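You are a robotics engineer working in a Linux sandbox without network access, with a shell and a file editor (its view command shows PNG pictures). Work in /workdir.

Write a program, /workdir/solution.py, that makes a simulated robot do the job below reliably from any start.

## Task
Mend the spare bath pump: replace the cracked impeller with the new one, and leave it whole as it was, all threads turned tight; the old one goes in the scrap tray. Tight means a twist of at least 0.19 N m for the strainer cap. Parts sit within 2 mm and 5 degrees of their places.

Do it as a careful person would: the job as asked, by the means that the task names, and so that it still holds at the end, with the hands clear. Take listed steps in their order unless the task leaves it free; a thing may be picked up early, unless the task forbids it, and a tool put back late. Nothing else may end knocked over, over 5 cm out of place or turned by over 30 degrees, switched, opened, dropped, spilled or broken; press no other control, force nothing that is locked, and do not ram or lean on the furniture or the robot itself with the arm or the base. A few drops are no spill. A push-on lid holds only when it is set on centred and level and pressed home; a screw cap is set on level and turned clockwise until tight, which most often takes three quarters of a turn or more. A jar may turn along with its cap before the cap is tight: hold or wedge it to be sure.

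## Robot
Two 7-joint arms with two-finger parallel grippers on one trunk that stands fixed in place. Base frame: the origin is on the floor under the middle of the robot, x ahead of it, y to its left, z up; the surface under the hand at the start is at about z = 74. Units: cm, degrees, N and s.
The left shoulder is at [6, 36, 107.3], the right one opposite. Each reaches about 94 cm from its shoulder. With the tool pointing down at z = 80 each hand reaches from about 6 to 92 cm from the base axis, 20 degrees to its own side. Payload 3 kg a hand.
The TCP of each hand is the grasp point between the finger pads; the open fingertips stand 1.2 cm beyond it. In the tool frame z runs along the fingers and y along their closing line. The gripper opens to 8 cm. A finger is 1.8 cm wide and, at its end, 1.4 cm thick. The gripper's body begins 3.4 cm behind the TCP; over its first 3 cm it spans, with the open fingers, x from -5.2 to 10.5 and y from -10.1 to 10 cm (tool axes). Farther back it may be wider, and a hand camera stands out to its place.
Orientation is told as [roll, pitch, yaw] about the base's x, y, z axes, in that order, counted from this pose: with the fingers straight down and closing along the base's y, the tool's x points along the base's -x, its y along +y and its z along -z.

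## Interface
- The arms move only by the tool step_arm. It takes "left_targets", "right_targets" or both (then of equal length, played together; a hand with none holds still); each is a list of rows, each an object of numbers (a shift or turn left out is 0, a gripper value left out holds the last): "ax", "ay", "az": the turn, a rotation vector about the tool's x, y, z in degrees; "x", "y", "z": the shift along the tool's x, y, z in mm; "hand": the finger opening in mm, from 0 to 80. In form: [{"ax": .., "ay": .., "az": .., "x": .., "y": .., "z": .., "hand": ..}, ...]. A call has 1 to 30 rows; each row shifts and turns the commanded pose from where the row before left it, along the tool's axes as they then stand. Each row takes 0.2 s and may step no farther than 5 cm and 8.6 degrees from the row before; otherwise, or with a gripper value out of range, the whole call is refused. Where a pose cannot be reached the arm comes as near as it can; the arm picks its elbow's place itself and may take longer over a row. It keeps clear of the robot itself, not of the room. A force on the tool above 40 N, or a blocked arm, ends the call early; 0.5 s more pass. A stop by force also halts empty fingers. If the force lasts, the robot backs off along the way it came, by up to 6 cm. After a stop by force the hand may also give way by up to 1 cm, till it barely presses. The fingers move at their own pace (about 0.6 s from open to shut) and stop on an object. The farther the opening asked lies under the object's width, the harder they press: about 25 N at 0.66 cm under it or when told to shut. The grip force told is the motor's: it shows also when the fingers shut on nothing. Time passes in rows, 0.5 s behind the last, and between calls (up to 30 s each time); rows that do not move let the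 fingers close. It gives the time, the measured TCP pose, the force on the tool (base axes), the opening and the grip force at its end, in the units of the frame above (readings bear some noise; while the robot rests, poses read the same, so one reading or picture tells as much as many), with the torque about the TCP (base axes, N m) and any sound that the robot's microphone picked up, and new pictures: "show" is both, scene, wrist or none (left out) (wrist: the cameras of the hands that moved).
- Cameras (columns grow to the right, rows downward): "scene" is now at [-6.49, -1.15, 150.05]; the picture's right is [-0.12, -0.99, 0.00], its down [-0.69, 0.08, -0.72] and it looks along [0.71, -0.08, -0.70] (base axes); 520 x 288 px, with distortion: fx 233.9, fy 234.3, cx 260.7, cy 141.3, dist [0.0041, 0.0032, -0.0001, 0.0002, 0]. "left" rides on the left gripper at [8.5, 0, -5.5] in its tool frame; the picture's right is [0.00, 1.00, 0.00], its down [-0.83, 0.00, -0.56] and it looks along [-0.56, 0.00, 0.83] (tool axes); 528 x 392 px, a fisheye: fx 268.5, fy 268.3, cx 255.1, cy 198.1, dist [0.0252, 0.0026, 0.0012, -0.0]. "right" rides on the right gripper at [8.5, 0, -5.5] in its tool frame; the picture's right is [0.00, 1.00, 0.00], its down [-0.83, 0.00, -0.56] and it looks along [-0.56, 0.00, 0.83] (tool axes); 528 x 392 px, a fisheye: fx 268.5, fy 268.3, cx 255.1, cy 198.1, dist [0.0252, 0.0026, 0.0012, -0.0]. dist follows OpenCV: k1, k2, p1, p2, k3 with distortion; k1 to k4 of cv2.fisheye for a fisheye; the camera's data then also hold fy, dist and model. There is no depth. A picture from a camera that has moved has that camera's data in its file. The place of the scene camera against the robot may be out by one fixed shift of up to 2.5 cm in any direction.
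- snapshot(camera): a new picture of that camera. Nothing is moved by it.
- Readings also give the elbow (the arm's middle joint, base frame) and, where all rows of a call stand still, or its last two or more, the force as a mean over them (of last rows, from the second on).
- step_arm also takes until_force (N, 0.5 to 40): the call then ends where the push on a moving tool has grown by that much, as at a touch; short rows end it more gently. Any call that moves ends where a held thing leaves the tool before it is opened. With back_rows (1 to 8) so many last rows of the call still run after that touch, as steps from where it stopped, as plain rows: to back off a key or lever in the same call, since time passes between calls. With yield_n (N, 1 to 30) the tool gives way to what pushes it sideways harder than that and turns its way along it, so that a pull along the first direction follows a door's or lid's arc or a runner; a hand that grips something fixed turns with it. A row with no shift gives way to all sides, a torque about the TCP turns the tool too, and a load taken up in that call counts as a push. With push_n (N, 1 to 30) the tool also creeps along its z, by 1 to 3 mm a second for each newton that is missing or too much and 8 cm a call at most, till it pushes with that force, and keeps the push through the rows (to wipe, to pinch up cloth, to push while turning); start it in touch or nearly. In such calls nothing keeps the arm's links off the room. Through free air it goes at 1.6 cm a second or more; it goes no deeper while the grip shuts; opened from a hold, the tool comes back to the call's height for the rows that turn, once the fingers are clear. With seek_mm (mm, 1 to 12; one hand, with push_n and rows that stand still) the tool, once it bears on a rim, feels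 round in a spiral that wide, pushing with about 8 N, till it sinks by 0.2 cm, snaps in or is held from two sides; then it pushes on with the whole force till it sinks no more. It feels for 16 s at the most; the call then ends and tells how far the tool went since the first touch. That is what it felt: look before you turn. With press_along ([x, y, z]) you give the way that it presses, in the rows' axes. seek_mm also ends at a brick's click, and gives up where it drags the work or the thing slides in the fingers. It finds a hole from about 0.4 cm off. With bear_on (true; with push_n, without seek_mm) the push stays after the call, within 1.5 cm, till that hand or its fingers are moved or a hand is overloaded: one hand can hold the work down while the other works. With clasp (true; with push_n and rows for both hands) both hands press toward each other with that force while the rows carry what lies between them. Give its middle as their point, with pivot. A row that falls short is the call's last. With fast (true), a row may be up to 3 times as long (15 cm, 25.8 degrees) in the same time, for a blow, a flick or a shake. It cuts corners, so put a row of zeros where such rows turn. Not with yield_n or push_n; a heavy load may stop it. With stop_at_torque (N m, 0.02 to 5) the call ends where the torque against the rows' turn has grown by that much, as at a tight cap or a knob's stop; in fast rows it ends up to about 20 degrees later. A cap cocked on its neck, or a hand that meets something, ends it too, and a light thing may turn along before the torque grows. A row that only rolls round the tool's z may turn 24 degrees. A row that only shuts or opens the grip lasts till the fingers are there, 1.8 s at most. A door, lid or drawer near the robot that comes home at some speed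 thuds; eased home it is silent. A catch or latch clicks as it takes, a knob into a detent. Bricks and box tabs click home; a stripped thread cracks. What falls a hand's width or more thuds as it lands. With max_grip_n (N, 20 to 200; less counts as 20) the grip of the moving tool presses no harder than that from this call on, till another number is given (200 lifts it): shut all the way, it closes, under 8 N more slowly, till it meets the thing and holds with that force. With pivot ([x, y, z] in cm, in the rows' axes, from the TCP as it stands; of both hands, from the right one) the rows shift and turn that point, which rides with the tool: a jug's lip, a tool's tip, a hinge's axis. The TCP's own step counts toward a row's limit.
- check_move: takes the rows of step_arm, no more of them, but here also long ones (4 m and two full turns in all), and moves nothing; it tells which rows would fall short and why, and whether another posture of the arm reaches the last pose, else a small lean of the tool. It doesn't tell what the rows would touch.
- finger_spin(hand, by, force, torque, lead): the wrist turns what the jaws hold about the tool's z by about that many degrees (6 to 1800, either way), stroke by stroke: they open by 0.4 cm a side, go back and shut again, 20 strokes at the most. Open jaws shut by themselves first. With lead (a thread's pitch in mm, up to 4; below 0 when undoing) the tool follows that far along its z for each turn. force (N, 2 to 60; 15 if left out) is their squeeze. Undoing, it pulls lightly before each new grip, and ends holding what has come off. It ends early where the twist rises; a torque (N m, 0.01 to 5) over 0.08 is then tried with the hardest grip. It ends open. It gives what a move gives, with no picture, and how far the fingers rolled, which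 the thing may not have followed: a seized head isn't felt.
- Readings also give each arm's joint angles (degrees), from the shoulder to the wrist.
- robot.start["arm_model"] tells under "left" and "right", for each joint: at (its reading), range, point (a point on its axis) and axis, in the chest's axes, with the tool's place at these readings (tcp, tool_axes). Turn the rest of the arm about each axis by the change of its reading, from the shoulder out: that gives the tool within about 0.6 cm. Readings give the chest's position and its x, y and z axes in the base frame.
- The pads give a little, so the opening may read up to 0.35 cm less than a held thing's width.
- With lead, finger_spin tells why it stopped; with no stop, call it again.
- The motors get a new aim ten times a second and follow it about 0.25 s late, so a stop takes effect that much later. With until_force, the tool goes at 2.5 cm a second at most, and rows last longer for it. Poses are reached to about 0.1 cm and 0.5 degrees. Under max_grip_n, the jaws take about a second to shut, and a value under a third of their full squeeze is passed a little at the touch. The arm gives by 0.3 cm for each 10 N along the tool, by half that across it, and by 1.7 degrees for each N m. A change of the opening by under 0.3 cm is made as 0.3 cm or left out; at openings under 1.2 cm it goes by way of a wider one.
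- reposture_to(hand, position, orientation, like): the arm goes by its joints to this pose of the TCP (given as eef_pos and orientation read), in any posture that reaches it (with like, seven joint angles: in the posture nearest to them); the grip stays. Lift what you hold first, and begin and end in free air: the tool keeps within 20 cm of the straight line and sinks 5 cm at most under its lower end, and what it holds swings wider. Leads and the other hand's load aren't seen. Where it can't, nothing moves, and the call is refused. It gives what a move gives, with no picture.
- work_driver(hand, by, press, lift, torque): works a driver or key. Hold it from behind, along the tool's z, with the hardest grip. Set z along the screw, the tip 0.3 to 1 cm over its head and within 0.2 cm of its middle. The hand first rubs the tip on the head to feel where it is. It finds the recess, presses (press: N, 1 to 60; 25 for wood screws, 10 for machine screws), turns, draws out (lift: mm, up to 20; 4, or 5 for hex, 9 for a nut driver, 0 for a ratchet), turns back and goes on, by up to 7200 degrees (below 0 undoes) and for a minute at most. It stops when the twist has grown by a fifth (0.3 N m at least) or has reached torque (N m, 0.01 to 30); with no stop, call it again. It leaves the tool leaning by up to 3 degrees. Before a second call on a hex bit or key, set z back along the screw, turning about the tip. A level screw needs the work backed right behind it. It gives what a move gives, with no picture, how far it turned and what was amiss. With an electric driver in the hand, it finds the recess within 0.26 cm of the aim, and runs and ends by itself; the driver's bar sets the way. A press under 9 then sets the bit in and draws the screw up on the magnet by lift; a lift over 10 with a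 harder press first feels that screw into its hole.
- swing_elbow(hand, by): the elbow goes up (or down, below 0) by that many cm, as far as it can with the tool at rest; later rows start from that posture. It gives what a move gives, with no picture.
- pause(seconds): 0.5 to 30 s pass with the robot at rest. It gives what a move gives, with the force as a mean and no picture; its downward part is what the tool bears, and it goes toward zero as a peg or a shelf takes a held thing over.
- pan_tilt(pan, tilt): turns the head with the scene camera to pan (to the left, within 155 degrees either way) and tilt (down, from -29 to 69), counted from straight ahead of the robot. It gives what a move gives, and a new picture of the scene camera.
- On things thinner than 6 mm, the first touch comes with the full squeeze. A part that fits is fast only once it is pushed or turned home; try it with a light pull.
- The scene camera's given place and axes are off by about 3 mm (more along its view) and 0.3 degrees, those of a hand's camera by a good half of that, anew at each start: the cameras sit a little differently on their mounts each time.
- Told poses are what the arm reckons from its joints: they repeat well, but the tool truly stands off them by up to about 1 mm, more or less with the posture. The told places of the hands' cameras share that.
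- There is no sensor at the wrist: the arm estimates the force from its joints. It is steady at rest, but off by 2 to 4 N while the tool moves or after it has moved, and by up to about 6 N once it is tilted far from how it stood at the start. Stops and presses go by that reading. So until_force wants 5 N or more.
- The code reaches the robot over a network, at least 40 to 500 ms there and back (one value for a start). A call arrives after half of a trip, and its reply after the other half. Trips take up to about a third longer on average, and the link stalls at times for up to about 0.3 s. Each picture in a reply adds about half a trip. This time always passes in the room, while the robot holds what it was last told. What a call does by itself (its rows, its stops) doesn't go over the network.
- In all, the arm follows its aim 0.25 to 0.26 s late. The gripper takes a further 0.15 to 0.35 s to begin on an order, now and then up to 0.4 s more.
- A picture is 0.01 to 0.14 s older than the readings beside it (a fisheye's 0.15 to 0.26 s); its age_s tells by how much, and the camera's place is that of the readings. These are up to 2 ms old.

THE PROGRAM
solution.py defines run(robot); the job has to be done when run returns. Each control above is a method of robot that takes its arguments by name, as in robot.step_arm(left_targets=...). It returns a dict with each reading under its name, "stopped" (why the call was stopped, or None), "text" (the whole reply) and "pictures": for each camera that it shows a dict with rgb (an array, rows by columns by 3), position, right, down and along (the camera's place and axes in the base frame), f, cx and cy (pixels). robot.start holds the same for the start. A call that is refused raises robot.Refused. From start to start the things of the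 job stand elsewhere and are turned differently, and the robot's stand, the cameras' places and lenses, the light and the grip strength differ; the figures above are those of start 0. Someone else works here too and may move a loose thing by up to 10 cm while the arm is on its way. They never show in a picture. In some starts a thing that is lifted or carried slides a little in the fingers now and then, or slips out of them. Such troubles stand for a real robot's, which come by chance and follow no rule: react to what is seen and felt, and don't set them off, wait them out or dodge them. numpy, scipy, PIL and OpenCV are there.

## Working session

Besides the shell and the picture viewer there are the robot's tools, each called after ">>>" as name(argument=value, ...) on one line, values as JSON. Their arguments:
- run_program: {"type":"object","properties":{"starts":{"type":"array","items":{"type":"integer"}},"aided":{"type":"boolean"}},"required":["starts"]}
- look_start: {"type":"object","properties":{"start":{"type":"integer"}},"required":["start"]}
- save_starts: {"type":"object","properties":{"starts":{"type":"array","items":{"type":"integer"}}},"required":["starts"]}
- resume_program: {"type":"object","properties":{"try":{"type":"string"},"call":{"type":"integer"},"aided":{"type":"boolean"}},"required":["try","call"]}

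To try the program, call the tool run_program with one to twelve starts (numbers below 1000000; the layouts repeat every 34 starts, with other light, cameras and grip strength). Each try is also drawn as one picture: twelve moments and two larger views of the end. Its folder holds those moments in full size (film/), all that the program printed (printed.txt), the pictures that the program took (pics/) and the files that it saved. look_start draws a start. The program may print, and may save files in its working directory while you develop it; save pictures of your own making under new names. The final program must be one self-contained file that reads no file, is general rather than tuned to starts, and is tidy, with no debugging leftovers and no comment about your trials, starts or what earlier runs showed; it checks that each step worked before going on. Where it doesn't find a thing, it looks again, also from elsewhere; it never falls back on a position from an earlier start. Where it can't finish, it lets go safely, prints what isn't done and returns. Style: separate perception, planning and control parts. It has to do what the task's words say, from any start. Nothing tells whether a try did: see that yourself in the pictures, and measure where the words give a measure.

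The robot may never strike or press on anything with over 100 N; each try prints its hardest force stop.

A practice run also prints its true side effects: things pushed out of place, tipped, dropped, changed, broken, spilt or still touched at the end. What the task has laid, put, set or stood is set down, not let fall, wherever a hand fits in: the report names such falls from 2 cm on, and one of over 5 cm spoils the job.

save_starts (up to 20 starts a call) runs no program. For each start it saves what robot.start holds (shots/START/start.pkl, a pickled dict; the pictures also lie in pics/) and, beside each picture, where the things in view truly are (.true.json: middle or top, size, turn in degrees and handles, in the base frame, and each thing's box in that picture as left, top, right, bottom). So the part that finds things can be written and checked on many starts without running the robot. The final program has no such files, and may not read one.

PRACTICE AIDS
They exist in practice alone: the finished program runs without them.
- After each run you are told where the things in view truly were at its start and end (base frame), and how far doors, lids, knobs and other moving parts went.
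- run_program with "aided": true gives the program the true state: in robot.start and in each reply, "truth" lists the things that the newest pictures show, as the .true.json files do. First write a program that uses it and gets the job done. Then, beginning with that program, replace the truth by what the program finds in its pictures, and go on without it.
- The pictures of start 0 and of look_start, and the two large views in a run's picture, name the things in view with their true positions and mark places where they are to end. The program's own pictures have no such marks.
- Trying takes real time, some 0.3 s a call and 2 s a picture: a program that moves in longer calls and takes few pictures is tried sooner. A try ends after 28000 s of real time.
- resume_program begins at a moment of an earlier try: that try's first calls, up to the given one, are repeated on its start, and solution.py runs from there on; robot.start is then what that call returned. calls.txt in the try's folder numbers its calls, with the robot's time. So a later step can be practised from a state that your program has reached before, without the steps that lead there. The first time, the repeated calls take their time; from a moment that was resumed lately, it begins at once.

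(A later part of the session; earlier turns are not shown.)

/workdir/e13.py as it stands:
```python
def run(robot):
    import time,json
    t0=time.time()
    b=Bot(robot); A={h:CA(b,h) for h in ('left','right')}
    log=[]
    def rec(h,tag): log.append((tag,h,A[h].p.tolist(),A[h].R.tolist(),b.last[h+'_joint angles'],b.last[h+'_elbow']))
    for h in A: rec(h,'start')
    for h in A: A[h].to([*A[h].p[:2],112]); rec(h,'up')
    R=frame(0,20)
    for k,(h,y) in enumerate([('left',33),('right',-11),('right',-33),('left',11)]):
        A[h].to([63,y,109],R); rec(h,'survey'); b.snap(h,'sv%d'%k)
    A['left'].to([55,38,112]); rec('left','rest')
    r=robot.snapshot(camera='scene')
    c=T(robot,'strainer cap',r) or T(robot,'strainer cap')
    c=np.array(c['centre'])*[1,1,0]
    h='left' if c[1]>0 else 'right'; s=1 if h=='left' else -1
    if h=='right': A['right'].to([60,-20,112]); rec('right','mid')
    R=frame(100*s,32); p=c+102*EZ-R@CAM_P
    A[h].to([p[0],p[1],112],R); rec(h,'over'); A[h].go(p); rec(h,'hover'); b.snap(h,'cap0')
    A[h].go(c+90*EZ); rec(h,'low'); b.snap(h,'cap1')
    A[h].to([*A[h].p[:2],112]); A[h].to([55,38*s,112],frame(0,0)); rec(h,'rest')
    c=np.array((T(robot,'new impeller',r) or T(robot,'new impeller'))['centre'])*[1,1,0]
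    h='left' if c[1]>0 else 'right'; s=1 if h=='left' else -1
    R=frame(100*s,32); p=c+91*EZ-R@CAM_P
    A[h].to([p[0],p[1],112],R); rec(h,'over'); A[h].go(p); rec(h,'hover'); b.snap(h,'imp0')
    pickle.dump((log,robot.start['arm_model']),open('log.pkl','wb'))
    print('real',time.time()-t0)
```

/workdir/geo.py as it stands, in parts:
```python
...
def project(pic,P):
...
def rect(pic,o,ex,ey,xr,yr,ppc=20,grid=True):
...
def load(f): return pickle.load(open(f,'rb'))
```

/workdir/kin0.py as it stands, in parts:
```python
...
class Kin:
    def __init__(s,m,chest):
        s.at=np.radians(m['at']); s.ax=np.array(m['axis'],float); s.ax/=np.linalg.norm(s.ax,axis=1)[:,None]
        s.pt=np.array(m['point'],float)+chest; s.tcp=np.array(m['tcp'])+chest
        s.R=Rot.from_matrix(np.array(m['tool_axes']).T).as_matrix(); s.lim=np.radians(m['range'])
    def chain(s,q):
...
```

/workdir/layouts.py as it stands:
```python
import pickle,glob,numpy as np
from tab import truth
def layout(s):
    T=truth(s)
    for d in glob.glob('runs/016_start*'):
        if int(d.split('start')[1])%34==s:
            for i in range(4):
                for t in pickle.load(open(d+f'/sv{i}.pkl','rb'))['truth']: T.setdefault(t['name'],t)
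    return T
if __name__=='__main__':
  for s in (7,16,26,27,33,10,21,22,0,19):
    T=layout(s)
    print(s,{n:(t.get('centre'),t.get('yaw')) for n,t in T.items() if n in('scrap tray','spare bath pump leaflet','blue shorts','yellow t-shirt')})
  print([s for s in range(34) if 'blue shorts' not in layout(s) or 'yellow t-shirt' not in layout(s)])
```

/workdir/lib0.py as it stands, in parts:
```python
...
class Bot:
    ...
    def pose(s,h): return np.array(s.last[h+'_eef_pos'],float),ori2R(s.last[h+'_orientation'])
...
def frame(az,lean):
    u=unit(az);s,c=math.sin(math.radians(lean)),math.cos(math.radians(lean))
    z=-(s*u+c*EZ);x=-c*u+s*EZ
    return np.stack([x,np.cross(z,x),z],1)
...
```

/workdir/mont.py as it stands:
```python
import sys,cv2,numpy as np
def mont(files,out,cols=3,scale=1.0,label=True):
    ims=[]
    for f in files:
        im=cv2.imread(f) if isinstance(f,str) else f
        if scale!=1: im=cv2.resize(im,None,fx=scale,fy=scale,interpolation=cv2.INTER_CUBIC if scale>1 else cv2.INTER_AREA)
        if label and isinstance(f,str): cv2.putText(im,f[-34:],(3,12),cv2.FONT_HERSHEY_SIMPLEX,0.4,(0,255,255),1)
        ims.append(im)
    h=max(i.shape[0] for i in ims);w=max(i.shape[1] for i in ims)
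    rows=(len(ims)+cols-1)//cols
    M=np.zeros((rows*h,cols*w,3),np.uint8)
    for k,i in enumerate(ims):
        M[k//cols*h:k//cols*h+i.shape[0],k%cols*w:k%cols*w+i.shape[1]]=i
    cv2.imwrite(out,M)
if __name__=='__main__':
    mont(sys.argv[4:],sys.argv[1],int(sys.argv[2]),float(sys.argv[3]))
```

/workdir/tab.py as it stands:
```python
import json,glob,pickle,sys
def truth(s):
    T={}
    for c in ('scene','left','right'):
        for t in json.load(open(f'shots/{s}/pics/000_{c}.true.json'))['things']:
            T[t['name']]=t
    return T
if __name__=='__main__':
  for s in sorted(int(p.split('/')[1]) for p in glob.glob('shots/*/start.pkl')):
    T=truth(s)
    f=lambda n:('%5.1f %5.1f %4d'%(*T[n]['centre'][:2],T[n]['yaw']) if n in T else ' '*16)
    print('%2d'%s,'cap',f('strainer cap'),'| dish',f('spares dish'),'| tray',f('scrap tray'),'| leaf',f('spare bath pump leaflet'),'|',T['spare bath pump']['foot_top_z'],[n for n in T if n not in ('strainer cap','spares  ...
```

View /workdir/view/a.png

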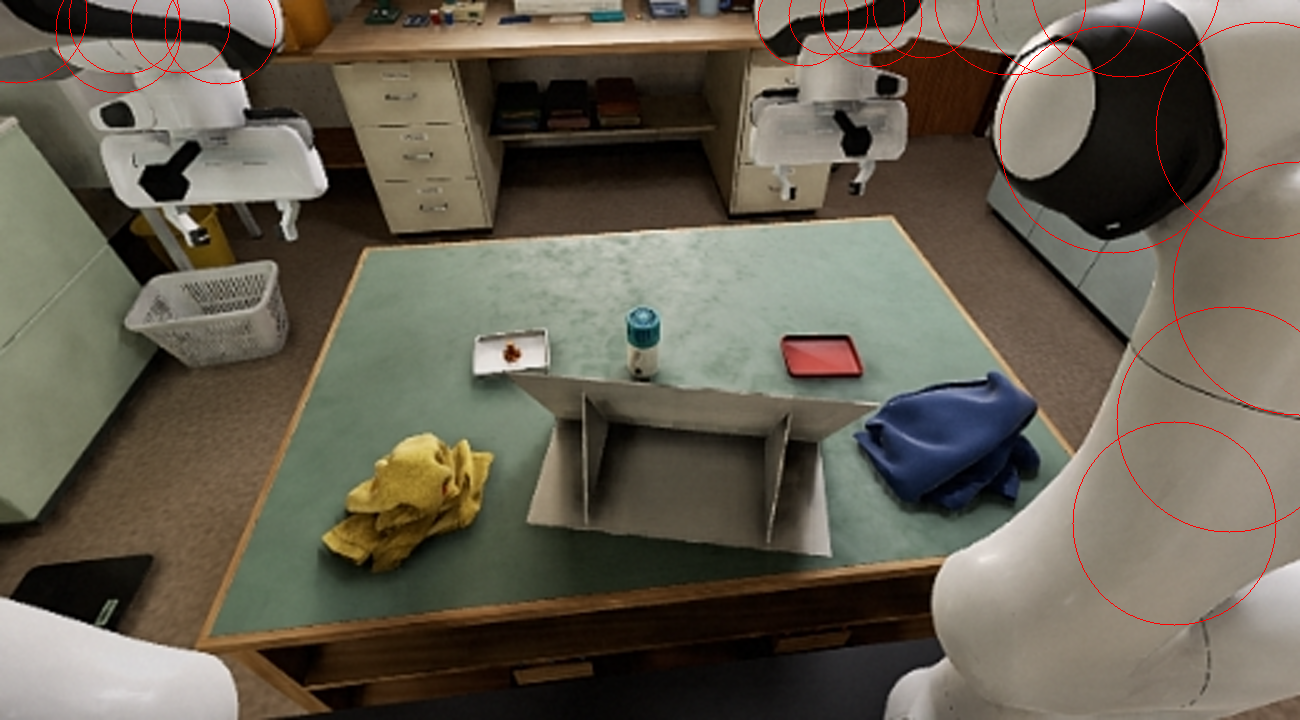

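```bash
cd /workdir; python3 - <<'EOF'
import json,numpy as np
j=json.load(open('runs/016_start0/pics/014_scene.json'))
def back(u,v,z):
    d=np.array(j['right'])*(u/2.5-j['cx'])/j['f']+np.array(j['down'])*(v/2.5-j['cy'])/j['fy']+np.array(j['along'])
    p=np.array(j['position']); return p+d*(z-p[2])/d[2]
n=np.array([np.cos(np.radians(-13)),np.sin(np.radians(-13)),0]);t=np.array([-n[1],n[0],0]);c=np.array([41.8,-11.5,0])
for u,v,z in ((513,373,100.5),(878,403,100.5),(528,521,74.2),(830,555,74.2)):
    P=back(u,v,z);print(P.round(1),((P-c)@n).round(1),((P-c)@t).round(1))
EOF
```

```text
[ 42.5   9.5 100.5] -4.0 20.7
[ 33.1 -31.2 100.5] -4.0 -21.1
[38.5 11.5 74.2] -8.3 21.7
[ 28.6 -29.8  74.2] -8.8 -20.9
```

```bash
mkdir -p /workdir/src; cd /workdir; cat > src/a_base.py <<'EOF'
"""Replace the cracked impeller of the spare bath pump.

The pump is stood on a free spot where one hand can hold its body from the side. The other hand unscrews the
strainer cap, lays out filter, cover and old impeller, fits the new impeller, builds the pump up again and turns
the cap tight. The old impeller then goes into the scrap tray and the pump back to where it stood.

Units are cm, degrees and N, in the base frame. A tool pose is [x, y, z, azimuth, lean]: the hand leans from the
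vertical by `lean` toward `azimuth`, camera uppermost, and its fingers close level.
"""
import math
from dataclasses import dataclass, field

import cv2
import numpy as np
from scipy.spatial import ConvexHull
from scipy.spatial.transform import Rotation


# ======================================================================================================
# The things of the job, and geometry
# ======================================================================================================

TABLE = 74.0
TRAVEL = 112.0
UP = np.array([0.0, 0.0, 1.0])
SIDE = {"left": 1, "right": -1}
OTHER = {"left": "right", "right": "left"}
CAMERA_IN_TOOL = np.array([8.5, 0.0, -5.5])

WORK_LEAN = 32.0
HOLD_LEAN = 82.5
HOLD_HEIGHT = TABLE + 5.4
STROKE = 60.0

DISH_SIZE = (13.0, 10.0)
DISH_FLOOR = TABLE + 0.4
DISH_RIM = TABLE + 1.6
LEAFLET_WIDTH = 42.0
LEAFLET_PROFILE = ((0.0, 0.0), (13.0, 26.5), (16.0, 26.5), (19.3, 0.0))
CLOTHES_HEIGHT = 12.0
BARB_REACH = 4.9
BARB_HEIGHT = TABLE + 6.0


@dataclass(frozen=True)
class Part:
    name: str
    radius: float
    height: float
    seat: float       # height of its foot when it sits in the pump
    grasp: float      # the grasp point, above its foot
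    width: float      # what the jaws read when they hold it
    opening: float    # what the jaws open to around it


PUMP = Part("pump", 2.85, 11.6, TABLE, 10.3, 5.6, 8.0)
CAP = Part("strainer cap", 2.85, 4.6, TABLE + 7.0, 3.3, 5.6, 7.4)
FILTER = Part("filter", 2.25, 2.6, TABLE + 8.5, 1.85, 4.45, 6.8)
COVER = Part("cover", 2.35, 2.6, TABLE + 7.6, 2.55, 2.53, 4.8)
OLD = Part("cracked impeller", 1.7, 3.0, TABLE + 6.6, 3.25, 1.1, 3.5)
NEW = Part("new impeller", 1.7, 3.0, TABLE + 6.6, 3.25, 1.1, 3.5)


class Trouble(Exception):
    """A step did not work out."""


def wrap(angle):
    return (angle + 180.0) % 360.0 - 180.0


def heading(angle):
    angle = np.radians(angle)
    return np.stack([np.cos(angle), np.sin(angle)], -1)


def bearing(vector):
    return np.degrees(np.arctan2(vector[..., 1], vector[..., 0]))


def length(vector):
    return np.linalg.norm(vector, axis=-1)


def joined(xy, *columns):
    """Places in the plane with further columns added; everything is broadcast."""
    xy = np.asarray(xy, float)
    return np.stack(np.broadcast_arrays(xy[..., 0], xy[..., 1], *columns), -1)


def at_height(pose, z):
    return joined(pose[..., :2], z, pose[..., 3], pose[..., 4])


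def tool_axes(pose):
    """The tool's x, y and z axes as columns."""
    out = joined(heading(pose[..., 3]), 0.0)
    lean = np.radians(pose[..., 4:5])
    x = np.sin(lean) * UP - np.cos(lean) * out
    z = -np.sin(lean) * out - np.cos(lean) * UP
    return np.stack([x, np.cross(z, x), z], -1)


def rectangle(centre, yaw, size):
    along, across = heading(yaw) * size[0] / 2, heading(yaw + 90) * size[1] / 2
    return np.array([centre + i * along + j * across for i, j in ((1, 1), (-1, 1), (-1, -1), (1, -1))])


def circle(centre, radius, count=16):
    return np.asarray(centre) + radius * heading(np.arange(count) * 360.0 / count)


def lattice(xs, ys):
    return np.stack(np.meshgrid(xs, ys, indexing="ij"), -1)


@dataclass
class Layout:
    """Where things stand: each of dish, tray and leaflet as (centre, yaw)."""
    pump: np.ndarray = None
    barb: float = None
    dish: tuple = None
    tray: tuple = None
    leaflet: tuple = None     # the middle of its foot line, and the way it faces
    heaps: list = field(default_factory=list)
    parts: dict = field(default_factory=dict)     # loose parts: (place, height of the surface under them)
EOF
cat > src/c_plan.py <<'EOF'


# ======================================================================================================
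# Planning
# ======================================================================================================

BEVELS = np.array([(x, y, z) for x in (-1, 0, 1) for y in (-1, 0, 1) for z in (0, 1) if x or y or z], float)
BEVELS /= length(BEVELS)[:, None]


class Solid:
    """The convex hull of some points. Its distances never exceed the true ones."""

    def __init__(self, points):
        faces = np.unique(ConvexHull(points).equations[:, :3].round(4), axis=0)
        self.normals = np.vstack([faces, BEVELS]).astype(np.float32)
        self.offsets = (points @ self.normals.T).max(0).astype(np.float32)
        self.low, self.high = points.min(0), points.max(0)

    def distance(self, points):
        result = np.maximum(self.low - points, points - self.high).max(-1)
        near = result < 12.0
        result[near] = (points[near].astype(np.float32) @ self.normals.T - self.offsets).max(-1)
        return result


def prism(outline, top, foot=TABLE - 5.0):
    return Solid(np.vstack([joined(outline, foot), joined(outline, top)]))


def part_solid(part, place, floor=TABLE):
    return prism(circle(place, part.radius), floor + part.height)


def furniture(layout):
    """The things that the job must leave alone."""
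    solids = [prism(rectangle(*box, DISH_SIZE), DISH_RIM) for box in (layout.dish, layout.tray) if box]
    if layout.leaflet:
        middle, facing = layout.leaflet
        ends = [middle + side * heading(facing + 90) * LEAFLET_WIDTH / 2 for side in (-1, 1)]
        solids.append(Solid(np.array([joined(end - back * heading(facing), TABLE + height)
                                      for end in ends for back, height in LEAFLET_PROFILE])))
    for outline in layout.heaps:
        crown = 0.65 * outline + 0.35 * outline.mean(0)
        solids.append(Solid(np.vstack([joined(outline, TABLE), joined(crown, TABLE + CLOTHES_HEIGHT)])))
    return solids


def hand_blocks():
    """Corner points, in the tool frame, of the convex blocks that make up a hand without its fingers."""
    body = [(x, y, z) for x, z in ((-2.2, -3.4), (2.2, -3.4), (3.0, -11.0), (-3.0, -11.0))
            for y in np.linspace(-10.2, 10.2, 9)]
    motor = [(x, y, z) for x in (-5.3, -3.0) for y in (-1.5, 1.5) for z in (-4.6, -7.2, -9.8)]
    camera = [(x, y, z) for x, z in ((7.5, -6.6), (9.6, -5.1), (10.8, -7.0), (8.8, -8.3), (2.8, -9.5))
              for y in (-1.2, 1.2)]
    wrist = [(x, y, z) for x, y in circle((0, 0), 4.6, 8) for z in np.linspace(-11.0, -30.0, 6)]
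    plug = [(x, y, z) for x in (-2.5, 4.5) for y in (-9.0, 9.0) for z in (-11.0, -15.5)]
    return [np.array(block) for block in (body, motor, camera, wrist, plug)]


HAND_BLOCKS = hand_blocks()


def hand_points(poses, opening):
    fingers = [(x, side * (opening / 2 + out), z) for x in (-0.9, 0.9) for side in (-1, 1)
               for out, z in ((0.0, 1.2), (1.4, 1.2), (1.6, -1.0), (3.0, -3.4))]
    points = np.vstack(HAND_BLOCKS + [fingers])
    return poses[..., None, :3] + points @ np.swapaxes(tool_axes(poses), -1, -2)


def hand_solids(pose):
    return [Solid(pose[:3] + block @ tool_axes(pose).T) for block in HAND_BLOCKS]


def gap(points, solids, radii=0.0):
    """The least distance from each set of points (or balls) to the solids."""
    result = np.full(points.shape[:-2], 99.0)
    for solid in solids:
        result = np.minimum(result, (solid.distance(points) - radii).min(-1))
    return result


class Kinematics:
    """One arm's joints and the balls that cover its links. Everything works on batches of postures."""

    NEUTRAL = np.array([0.0, 20.0, 0.0, 100.0, 0.0, 60.0, 0.0])

    def __init__(self, name, start):
        model = start["arm_model"][name]
        chest, chest_axes = np.array(start["chest position"]), np.array(start["chest axes"])
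        self.name, self.side = name, SIDE[name]
        self.zero, self.limits = np.array(model["at"]), np.array(model["range"])
        self.points = chest + np.array(model["point"]) @ chest_axes
        self.axes = np.array(model["axis"]) @ chest_axes
        self.axes /= length(self.axes)[:, None]
        self.tcp = chest + np.array(model["tcp"]) @ chest_axes
        self.tool = Rotation.from_matrix((np.array(model["tool_axes"]) @ chest_axes).T).as_matrix()

        shoulder, _, upper, elbow, wrist = self.points[:5]
        forearm = self.axes[4] * np.sign(self.axes[4] @ (wrist - elbow))
        inward = -self.side * self.axes[5]
        balls = [(2, shoulder + share * (upper - shoulder), 6.5) for share in (0.5, 0.8)]
        balls += [(3, elbow + out * self.axes[3], 6.5) for out in (-5, 5)]
        balls += [(4, wrist - back * forearm + out * inward, radius) for back, out, radius in (
            (31, 0, 6), (26, 0, 6), (21, 0, 6), (16, 4, 5), (11, 7, 4), (6, 8, 4), (0, 8, 5), (0, 0, 5.5))]
        self.ball_links = [link for link, _, _ in balls]
        self.ball_points = [point for _, point, _ in balls]
        self.radii = np.array([radius for _, _, radius in balls])

    def chain(self, joints):
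        turn, shift, links = np.eye(3), np.zeros(3), []
        for k, (axis, point) in enumerate(zip(self.axes, self.points)):
            local = Rotation.from_rotvec(np.radians(joints[:, k:k + 1] - self.zero[k]) * axis).as_matrix()
            shift = shift + (turn @ (point - local @ point)[..., None])[..., 0]
            turn = turn @ local
            links.append((turn, shift))
        return links

    def balls(self, joints):
        links = self.chain(joints)
        return np.stack([links[k][0] @ p + links[k][1] for k, p in zip(self.ball_links, self.ball_points)], 1)

    def solve(self, joints, poses, steps=6, fixed=None):
        """The least change of the joints that brings the tool to the poses, and how far off it stays."""
        goal, weight = tool_axes(poses), 20.0
        for _ in range(steps):
            links = self.chain(joints)
            turn, shift = links[-1]
            tcp = turn @ self.tcp + shift
            twist = Rotation.from_matrix(goal @ np.swapaxes(turn @ self.tool, 1, 2)).as_rotvec()
            error = np.hstack([poses[:, :3] - tcp, weight * twist])
            jacobian = np.zeros((len(joints), 6, 7))
            for k, (turn, shift) in enumerate(links):
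                if k != fixed:
                    axis = turn @ self.axes[k]
                    jacobian[:, :3, k] = np.cross(axis, tcp - turn @ self.points[k] - shift)
                    jacobian[:, 3:, k] = weight * axis
            transposed = np.swapaxes(jacobian, 1, 2)
            step = np.degrees(transposed @ np.linalg.solve(jacobian @ transposed + np.eye(6), error[..., None]))[..., 0]
            step *= np.minimum(1.0, 20.0 / (np.abs(step).max(1, keepdims=True) + 1e-9))
            joints = np.clip(joints + step, *self.limits.T)
        return joints, length(error)

    def postures(self, poses, swing=None):
        """Elbow-up postures for the poses (with the third joint at `swing`, if given), and their ease."""
        joints = np.tile(self.NEUTRAL, (len(poses), 1))
        origin = joined((60.0, 36.0 * self.side), 96.0, 0.0, 0.0)
        for share in np.linspace(0.125, 1.0, 8):
            if swing is not None:
                joints[:, 2] = share * swing
            joints, _ = self.solve(joints, origin + share * (poses - origin), 2, None if swing is None else 2)
        joints, error = self.solve(joints, poses, 4)
        return joints, self.ease(joints, error)

    def ease(self, joints, error):
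        """By how many degrees a posture keeps off the joints' ends and a stretched elbow; below 0 out of reach."""
        ends = np.minimum(joints - self.limits[:, 0], self.limits[:, 1] - joints).min(1)
        return np.where(error < 0.1, np.minimum(ends - 4.0, joints[:, 3] - 38.0), -20.0)


def room_for(arm, poses, joints, opening, solids):
    """The clearance of an arm and its hand."""
    balls = arm.balls(joints)
    links = np.minimum(gap(balls, solids, arm.radii), (balls[..., 2] - arm.radii).min(1) - TABLE + 2.0)
    return np.minimum(links - 1.0, gap(hand_points(poses, opening), solids))


def merit(room, ease):
    """One figure for a pose, in cm of clearance: up to 3, and below 0 if the pose is of no use."""
    return np.minimum(np.minimum(room, 3.0), ease / 5.0)
EOF
cat > pl1.py <<'EOF'
import pickle,time,sys
exec(open('src/a_base.py').read()); exec(open('src/c_plan.py').read())
from layouts import layout
np.set_printoptions(suppress=True,precision=1,linewidth=200)
def true_layout(s):
    T=layout(s); L=Layout()
    c=lambda n:np.array(T[n]['centre'][:2])
    L.pump=c('strainer cap'); L.barb=T['spare bath pump']['yaw']+90
    L.dish=(c('spares dish'),T['spares dish']['yaw']); L.tray=(c('scrap tray'),T['scrap tray']['yaw'])
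    n='spare bath pump leaflet'
    if n in T: f=T[n]['yaw']-90; L.leaflet=(c(n)+9.65*heading(f),f)
    else: L.leaflet=(np.array([L.dish[0][0]+14,0.]),180.)
    for n,r in (('blue shorts',14),('yellow t-shirt',11)):
        if n in T: L.heaps.append(circle(c(n),r,10))
    L.parts={NEW:(c('spares dish'),DISH_FLOOR)}
    return L
def arms(s):
    st=pickle.load(open(f'shots/{s}/start.pkl','rb')); return {h:Kinematics(h,st) for h in SIDE}
if __name__=='__main__':
  for s in range(34):
    L=true_layout(s); K=arms(s); S=furniture(L); out='%2d pump %s leaf %s %4d'%(s,L.pump,L.leaflet[0],L.leaflet[1]);t0=time.time()
    tray_side='left' if L.tray[0][1]>L.dish[0][1] else 'right'
    for holder in (tray_side,OTHER[tray_side]):
        H,W=K[holder],K[OTHER[holder]]
        P=(L.pump+lattice(np.arange(-24,25,2.),np.arange(-24,25,2.))).reshape(-1,2)
        P=P[(P[:,0]<82)&(P[:,0]>45)&(length(P-L.pump)<25)]
        path=L.pump+np.linspace(0,1,8)[:,None]*(P-L.pump)[:,None]
        P=P[(gap(joined(path,TABLE+0.5),S)>min(4,gap(joined(L.pump,TABLE+.5)[None,None],S)[0]-0.1))&(gap(joined(P,TABLE+.5)[:,None],S)>5)]
        A=np.arange(70,131,10.)*H.side
        hp=joined(P[:,None],HOLD_HEIGHT,A,HOLD_LEAN).reshape(-1,5)
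        back=hp+joined(heading(hp[:,3])*4,0,0,0)
        g=np.minimum(gap(hand_points(hp,8),S),gap(hand_points(back,8),S))
        hp,back=hp[g>0.5],back[g>0.5]
        if not len(hp): out+=' | none'; continue
        hm=np.full(len(hp),-9.);hs=np.zeros(len(hp));hq=np.zeros((len(hp),7))
        for sw in (None,-50,-25,0,25):
            q,e=H.postures(hp,sw); q2,er=H.solve(q,back)
            m=np.minimum(merit(gap(H.balls(q),S,H.radii)-1,e),merit(gap(H.balls(q2),S,H.radii)-1,H.ease(q2,er)))
            b=m>hm+(0.01 if sw is None else 0.3); hm[b]=m[b]; hs[b]=99 if sw is None else sw; hq[b]=q[b]
        k=hm>0; hp,hm,hs,hq=hp[k],hm[k],hs[k],hq[k]
        if not len(hp): out+=' | no arm'; continue
        wm=np.full(len(hp),-9.);wc=np.zeros(len(hp))
        for off in (0,-15,15):
            c=wrap(hp[:,3]+180)+off; m=np.full(len(hp),9.)
            for d in (-30,30):
                wp=joined(hp[:,:2],84.3,c+d,WORK_LEAN); q,e=W.postures(wp); m=np.minimum(m,merit(room_for(W,wp,q,8,S),e))
            b=m>wm+0.01; wm[b]=m[b]; wc[b]=c[b]
        sc=np.minimum(hm,wm); i=np.argmax(sc-0.04*length(hp[:,:2]-L.pump))
        out+=' | %s n%3d P%s A%4d sw%3d h%.1f w%.1f c%4d'%(holder[0],(sc>1.5).sum(),hp[i,:2],hp[i,3],hs[i],hm[i],wm[i],wc[i])
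    print(out,'%.0fs'%(time.time()-t0),flush=True)
EOF
python3 pl1.py
```

```text
 0 pump [66.1 -8.4] leaf [ 51.2 -13.7]  -13 | r n125 P[66.1 -8.4] A-110 sw 99 h3.0 w3.0 c  70 | l n149 P[66.1 -8.4] A  70 sw 99 h3.0 w3.0 c -95 2s
 1 pump [75.2 -4.5] leaf [59.6  3. ]   -1 | r n 42 P[71.2 -0.5] A -90 sw 99 h3.0 w3.0 c  75 | l n 11 P[69.2  3.5] A  90 sw 99 h3.0 w3.0 c -75 1s
 2 pump [73.4  6.2] leaf [52.   6.2]   15 | r n 70 P[73.4  6.2] A -90 sw 99 h3.0 w3.0 c  75 | l n182 P[69.4  4.2] A  90 sw 99 h3.0 w3.0 c -75 2s
 3 pump [73.4 -5.7] leaf [48.4  4.5]    7 | r n336 P[69.4 -3.7] A -90 sw 99 h3.0 w3.0 c  75 | l n390 P[73.4 -5.7] A 100 sw 99 h3.0 w3.0 c -80 3s
 4 pump [79.8 -5.4] leaf [50.2 -7.1]    6 | r n217 P[71.8  0.6] A-100 sw 99 h3.0 w3.0 c  80 | l n386 P[75.8 -9.4] A 110 sw 99 h3.0 w3.0 c -85 3s
 5 pump [75.5 12.4] leaf [59.   2.3]    2 | r n 24 P[71.5  2.4] A -80 sw 99 h3.0 w3.0 c  85 | l n 43 P[69.5  4.4] A  90 sw 99 h3.0 w3.0 c -75 1s
 6 pump [65.6 11. ] leaf [57.5  4.8]   -3 | r n 82 P[67.6 11. ] A -80 sw 99 h3.0 w3.0 c  85 | l n 55 P[67.6  5. ] A  90 sw 99 h3.0 w3.0 c -75 1s
 7 pump [49.  -8.8] leaf [85.5  7.2] -187 | l n1310 P[49.  -8.8] A  70 sw 99 h3.0 w3.0 c-110 | r n1025 P[49.  -8.8] A -80 sw 99 h3.0 w3.0 c  85 4s
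 8 pump [76.9 -3.4] leaf [53.  -6.8]    3 | r n124 P[70.9 -1.4] A -90 sw 99 h3.0 w3.0 c  75 | l n229 P[72.9 -5.4] A  80 sw 99 h3.0 w3.0 c -85 2s
 9 pump [75.1 12.6] leaf [50.7  8.4]   11 | r n202 P[75.1 12.6] A-110 sw 99 h3.0 w3.0 c  85 | l n183 P[67.1  6.6] A 110 sw 99 h3.0 w3.0 c -70 2s
10 pump [78.  11.9] leaf [60.  1.]  -14 | r n 64 P[76.  11.9] A-110 sw 99 h3.0 w3.0 c  85 | l n  0 P[72.   5.9] A  80 sw 25 h2.2 w0.6 c -85 1s
11 pump [74.8  2. ] leaf [59.3  2.9]    7 | r n 16 P[70.8  0. ] A -90 sw 99 h2.8 w3.0 c  75 | l n 63 P[70.8  0. ] A  90 sw 99 h3.0 w3.0 c -75 1s
12 pump [80.1 -8.8] leaf [54.5 -0.1]    6 | r n156 P[70.1 -2.8] A -90 sw 99 h3.0 w3.0 c  75 | l n206 P[76.1 -8.8] A 110 sw 99 h3.0 w2.9 c -85 2s
13 pump [73.4 -1.3] leaf [49.2 -7.4]    2 | r n312 P[71.4  0.7] A -90 sw 99 h3.0 w3.0 c  75 | l n448 P[71.4 -1.3] A  90 sw 99 h3.0 w3.0 c -75 3s
14 pump [ 77.2 -12. ] leaf [52.2 -9.8]   -2 | r n191 P[69.2 -4. ] A -90 sw 99 h3.0 w3.0 c  75 | l n285 P[ 75.2 -12. ] A 100 sw 99 h3.0 w3.0 c -80 2s
15 pump [ 70.3 -13.7] leaf [ 55.5 -16. ]   -8 | r n 75 P[68.3 -5.7] A -90 sw 99 h3.0 w3.0 c  75 | l n128 P[ 70.3 -13.7] A  90 sw 99 h3.0 w3.0 c -90 2s
16 pump [50.3 -0.5] leaf [83.3 -0. ] -171 | l n1235 P[50.3 -0.5] A  70 sw 99 h3.0 w3.0 c -95 | r n1233 P[50.3 -0.5] A -70 sw 99 h3.0 w3.0 c  95 4s
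17 pump [74.8  8.5] leaf [56.2  0.5]    5 | r n 69 P[70.8  2.5] A -90 sw 99 h3.0 w3.0 c  75 | l n120 P[68.8  4.5] A  90 sw 99 h3.0 w3.0 c -75 1s
18 pump [81.1  8.9] leaf [48.7 -5.9]   -5 | r n327 P[75.1  8.9] A-110 sw 99 h3.0 w3.0 c  85 | l n297 P[71.1  0.9] A  90 sw 99 h3.0 w3.0 c -75 2s
19 pump [72.8 -9.5] leaf [ 45.6 -16.4]    0 | r n341 P[68.8 -5.5] A -90 sw 99 h3.0 w3.0 c  75 | l n519 P[72.8 -9.5] A  90 sw 99 h3.0 w3.0 c -90 3s
20 pump [65.9  9.1] leaf [50.4  2.3]    0 | r n364 P[65.9  9.1] A -70 sw 99 h3.0 w3.0 c  95 | l n292 P[65.9  7.1] A 110 sw 99 h3.0 w3.0 c -70 2s
21 pump [ 82.1 -19.5] leaf [ 58.9 -14.8]  -11 | r n 12 P[74.1  2.5] A-110 sw 25 h3.0 w2.6 c  85 | l n 28 P[74.1 -9.5] A  90 sw 99 h2.9 w3.0 c -90 1s
22 pump [ 77.7 -12.4] leaf [60.9 -7. ]    1 | r n  0 P[71.7 -4.4] A -80 sw 99 h0.9 w1.1 c  85 | l n 30 P[73.7 -6.4] A 100 sw 99 h3.0 w3.0 c -80 1s
23 pump [72.2 15.4] leaf [46.2  8.8]    3 | r n519 P[72.2 15.4] A-100 sw 99 h3.0 w3.0 c  80 | l n317 P[64.2  9.4] A 100 sw 99 h3.0 w3.0 c -65 3s
24 pump [67.3  6.4] leaf [45.  -1.2]    2 | r n395 P[67.3  6.4] A -80 sw 99 h3.0 w3.0 c  85 | l n404 P[67.3  0.4] A 110 sw 99 h3.0 w3.0 c -70 2s
25 pump [61.8 10.4] leaf [48.3  8.1]   -2 | r n353 P[61.8 10.4] A -70 sw 99 h3.0 w3.0 c 110 | l n145 P[61.8 10.4] A 100 sw 99 h3.0 w3.0 c -65 2s
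26 pump [46.5 11.7] leaf [79.5  0. ]  180 | l n871 P[46.5 11.7] A  90 sw 99 h3.0 w3.0 c -75 | r n1084 P[46.5 11.7] A -70 sw 99 h3.0 w3.0 c  95 3s
27 pump [68.6  9.8] leaf [96.1  0. ]  180 | l n1145 P[66.6  7.8] A 110 sw 99 h3.0 w3.0 c -70 | r n1454 P[68.6  9.8] A -80 sw 99 h3.0 w3.0 c 100 5s
28 pump [72.4  1.7] leaf [60.6 -2.6]   12 | no arm | l n 67 P[70.4  1.7] A  90 sw 99 h3.0 w3.0 c -75 1s
29 pump [69.7  2.1] leaf [54.  -0.6]  -12 | r n147 P[69.7  2.1] A-110 sw 99 h3.0 w3.0 c  70 | l n 76 P[69.7  2.1] A  90 sw 99 h3.0 w3.0 c -75 1s
30 pump [72.8 -4. ] leaf [51.  -8.2]    2 | r n229 P[68.8 -4. ] A -90 sw 99 h3.0 w3.0 c  75 | l n329 P[72.8 -4. ] A 110 sw 99 h3.0 w3.0 c -85 2s
31 pump [70.6  2.6] leaf [48. -1.]    7 | r n335 P[70.6  2.6] A -80 sw 99 h3.0 w3.0 c  85 | l n369 P[68.6  2.6] A 110 sw 99 h3.0 w3.0 c -70 2s
32 pump [76.1 -1.5] leaf [54.9 -9.1]    7 | r n 94 P[72.1  0.5] A-100 sw 99 h3.0 w3.0 c  80 | l n210 P[74.1 -5.5] A 110 sw 99 h3.0 w3.0 c -85 1s
33 pump [60.6  5.4] leaf [84.  0.]  180 | l n968 P[60.6  5.4] A 110 sw 99 h3.0 w3.0 c -70 | r n1074 P[60.6  5.4] A -70 sw 99 h3.0 w3.0 c 110 3s
```

```bash
cd /workdir; cat > p2.py <<'EOF'
import numpy as np,cv2,pickle,sys,collections
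from geo import *
np.set_printoptions(suppress=True,precision=2,linewidth=200)
def disc(c,z,r0,r1):
    g=np.stack(np.meshgrid(np.arange(-r1,r1,.1),np.arange(-r1,r1,.1)),-1).reshape(-1,2); n=np.linalg.norm(g,axis=1); g=g[(n>=r0)&(n<=r1)]
    return np.c_[g+c[:2],np.full(len(g),z)]
def samp(pic,P):
    uv=project(pic,P).round().astype(int); ok=(uv[:,0]>20)&(uv[:,0]<500)&(uv[:,1]>10)&(uv[:,1]<300)&~((uv[:,1]>255)&(np.abs(uv[:,0]-256)>85))
    if ok.mean()<0.8: return None
    l=np.log(pic['rgb'][uv[ok,1],uv[ok,0]]+10.); return np.median(np.c_[l[:,0]-l[:,1],l[:,2]-l[:,1],l[:,1]],0)
S=collections.defaultdict(list)
for k in (0,1,6,8,10,16,19,21,22,27,39,59):
    for n in ('sv0','sv1','sv2','sv3','cap0','cap1','imp0'):
        pic=load(f'runs/016_start{k}/{n}.pkl'); l=np.log(pic['rgb'][20:300,60:460].reshape(-1,3)+10.); f=np.c_[l[:,0]-l[:,1],l[:,2]-l[:,1],l[:,1]]
        g=(f[:,0]<-0.03)&(f[:,0]>-0.5)&(np.abs(f[:,1])<0.35)
        ref=np.median(f[g],0); S['table'].append(ref); S['frac'].append([g.mean(),0,0])
        for t in pic['truth']:
            spec={'strainer cap':(85.6,0,2.5),'new impeller':(74.8,0,1.4),'scrap tray':(74.4,0,4),'spares dish':(74.4,2.5,4),'blue shorts':(80,0,5),'yellow t-shirt':(80,0,5)}.get(t['name'])
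            if spec:
                v=samp(pic,disc(np.array(t['centre']),*spec))
                if v is not None: S[t['name']].append(v-ref)
for n,v in S.items(): print(n,len(v),*np.percentile(v,[0,5,50,95,100],axis=0).T)
pic=load('runs/011_start7/w4.pkl')
for f in ('011_start7/w4','011_start7/w0','011_start7/h0','011_start7/h3','010_start7/w2','009_start7/w3','009_start7/h3','010_start7/h2'):
    pic=load(f'runs/{f}.pkl')
    for t in pic['truth']:
        if t['name'] in('pump filter','pump cover','cracked impeller','strainer cap'):
            v=samp(pic,disc(np.array(t['centre']),t['foot_top_z'][1]-(0 if t['name'] in('pump filter','strainer cap') else 1.8),0,1.5)); print(f,t['name'],t['foot_top_z'],v)
EOF
python3 p2.py; python3 - <<'EOF'
import sys;sys.path.insert(0,'/workdir')
from geo import *
from mont import mont
import numpy as np
ims=[]
for f,n,zs in (('007_start7/w0','strainer cap',(85.6,)),('009_start7/w3','pump filter',(85.1,)),('010_start7/w2','pump cover',(84.2,82.5)),('011_start7/w0','cracked impeller',(83.6,82.2)),('009_start7/h0','strainer cap',(86.4,)),('009_start7/h3','pump filter',(85.1,)),('010_start7/h2','pump cover',(84.2,82.5)),('011_start7/h0','cracked impeller',(83.6,82.2)),('016_start10/imp0','new impeller',(77.4,74.7)),('016_start10/cap0','strainer cap',(85.6,))):
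    pic=load(f'/workdir/runs/{f}.pkl');t=[t for t in pic['truth'] if t['name']==n][0]
    for z in zs: ims.append(rect(pic,[*t['centre'][:2],z],[1,0,0],[0,-1,0],(-3.6,3.6),(-3.6,3.6),42))
mont(ims,'/workdir/view/a.png',5)
EOF
```

```text
table 84 [-0.24 -0.21 -0.14 -0.08 -0.07] [-0.2  -0.19 -0.13 -0.03  0.01] [4.43 4.63 5.01 5.25 5.34]
frac 84 [0.39 0.49 0.67 0.92 0.94] [0. 0. 0. 0. 0.] [0. 0. 0. 0. 0.]
new impeller 48 [0.32 0.48 0.81 0.92 0.95] [-0.95 -0.92 -0.79 -0.1  -0.04] [-0.99 -0.84 -0.54 -0.18  0.04]
yellow t-shirt 18 [0.18 0.22 0.28 0.36 0.41] [-0.86 -0.8  -0.67 -0.56 -0.55] [-0.28 -0.1   0.24  0.36  0.37]
spares dish 44 [0.08 0.1  0.17 0.2  0.21] [0.03 0.04 0.1  0.14 0.16] [0.25 0.31 0.51 0.66 0.71]
strainer cap 46 [-0.8  -0.73 -0.63 -0.21 -0.14] [0.1  0.12 0.19 0.24 0.29] [-1.06 -0.9  -0.08  0.21  0.42]
scrap tray 29 [0.29 0.37 0.72 1.29 1.34] [-0.06 -0.03  0.05  0.1   0.11] [-1.33 -0.78 -0.23  0.07  0.08]
blue shorts 15 [-0.13 -0.13 -0.11 -0.1  -0.1 ] [0.46 0.49 0.52 0.55 0.55] [-1.12 -0.98 -0.74 -0.67 -0.63]
011_start7/w4 pump cover [74.0, 76.6] None
011_start7/w4 pump filter [74.0, 76.6] None
011_start7/w4 strainer cap [74.0, 78.5] None
011_start7/w4 cracked impeller [86.7, 89.8] None
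011_start7/w0 pump cover [74.0, 76.6] None
011_start7/w0 pump filter [74.0, 76.6] None
011_start7/w0 strainer cap [74.0, 78.5] None
011_start7/w0 cracked impeller [80.6, 83.6] [ 0.15 -0.1   2.48]
011_start7/h0 pump cover [74.0, 76.6] [-0.06  0.03  4.16]
011_start7/h0 pump filter [74.0, 76.6] [-0.69  0.35  5.1 ]
011_start7/h0 strainer cap [74.0, 78.5] [-0.58  0.03  5.2 ]
011_start7/h0 cracked impeller [80.6, 83.6] [ 0.18 -0.18  2.71]
011_start7/h3 pump cover [74.0, 76.6] [-0.05  0.03  4.29]
011_start7/h3 pump filter [74.0, 76.6] [-0.67  0.33  5.2 ]
011_start7/h3 strainer cap [74.0, 78.5] [-0.56  0.02  5.31]
011_start7/h3 cracked impeller [87.1, 90.1] None
010_start7/w2 pump cover [81.6, 84.2] [ 0.03 -0.01  3.93]
010_start7/w2 pump filter [74.0, 76.6] None
010_start7/w2 strainer cap [74.0, 78.5] None
010_start7/w2 cracked impeller [80.6, 83.6] [ 0.03 -0.01  3.89]
009_start7/w3 pump cover [81.6, 84.2] [-0.9   0.6   3.91]
009_start7/w3 pump filter [82.5, 85.2] [-0.9   0.6   3.91]
009_start7/w3 strainer cap [74.0, 78.5] None
009_start7/h3 pump cover [81.6, 84.2] [-0.88  0.6   4.06]
009_start7/h3 pump filter [82.5, 85.2] [-0.9   0.59  4.06]
009_start7/h3 strainer cap [74.0, 78.5] [-0.56  0.03  5.25]
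010_start7/h2 pump cover [81.6, 84.2] [-0.03  0.02  4.16]
010_start7/h2 pump filter [74.0, 76.6] [-0.68  0.34  5.18]
010_start7/h2 strainer cap [74.0, 78.5] [-0.57  0.03  5.28]
010_start7/h2 cracked impeller [80.6, 83.6] [-0.04  0.02  4.14]
```

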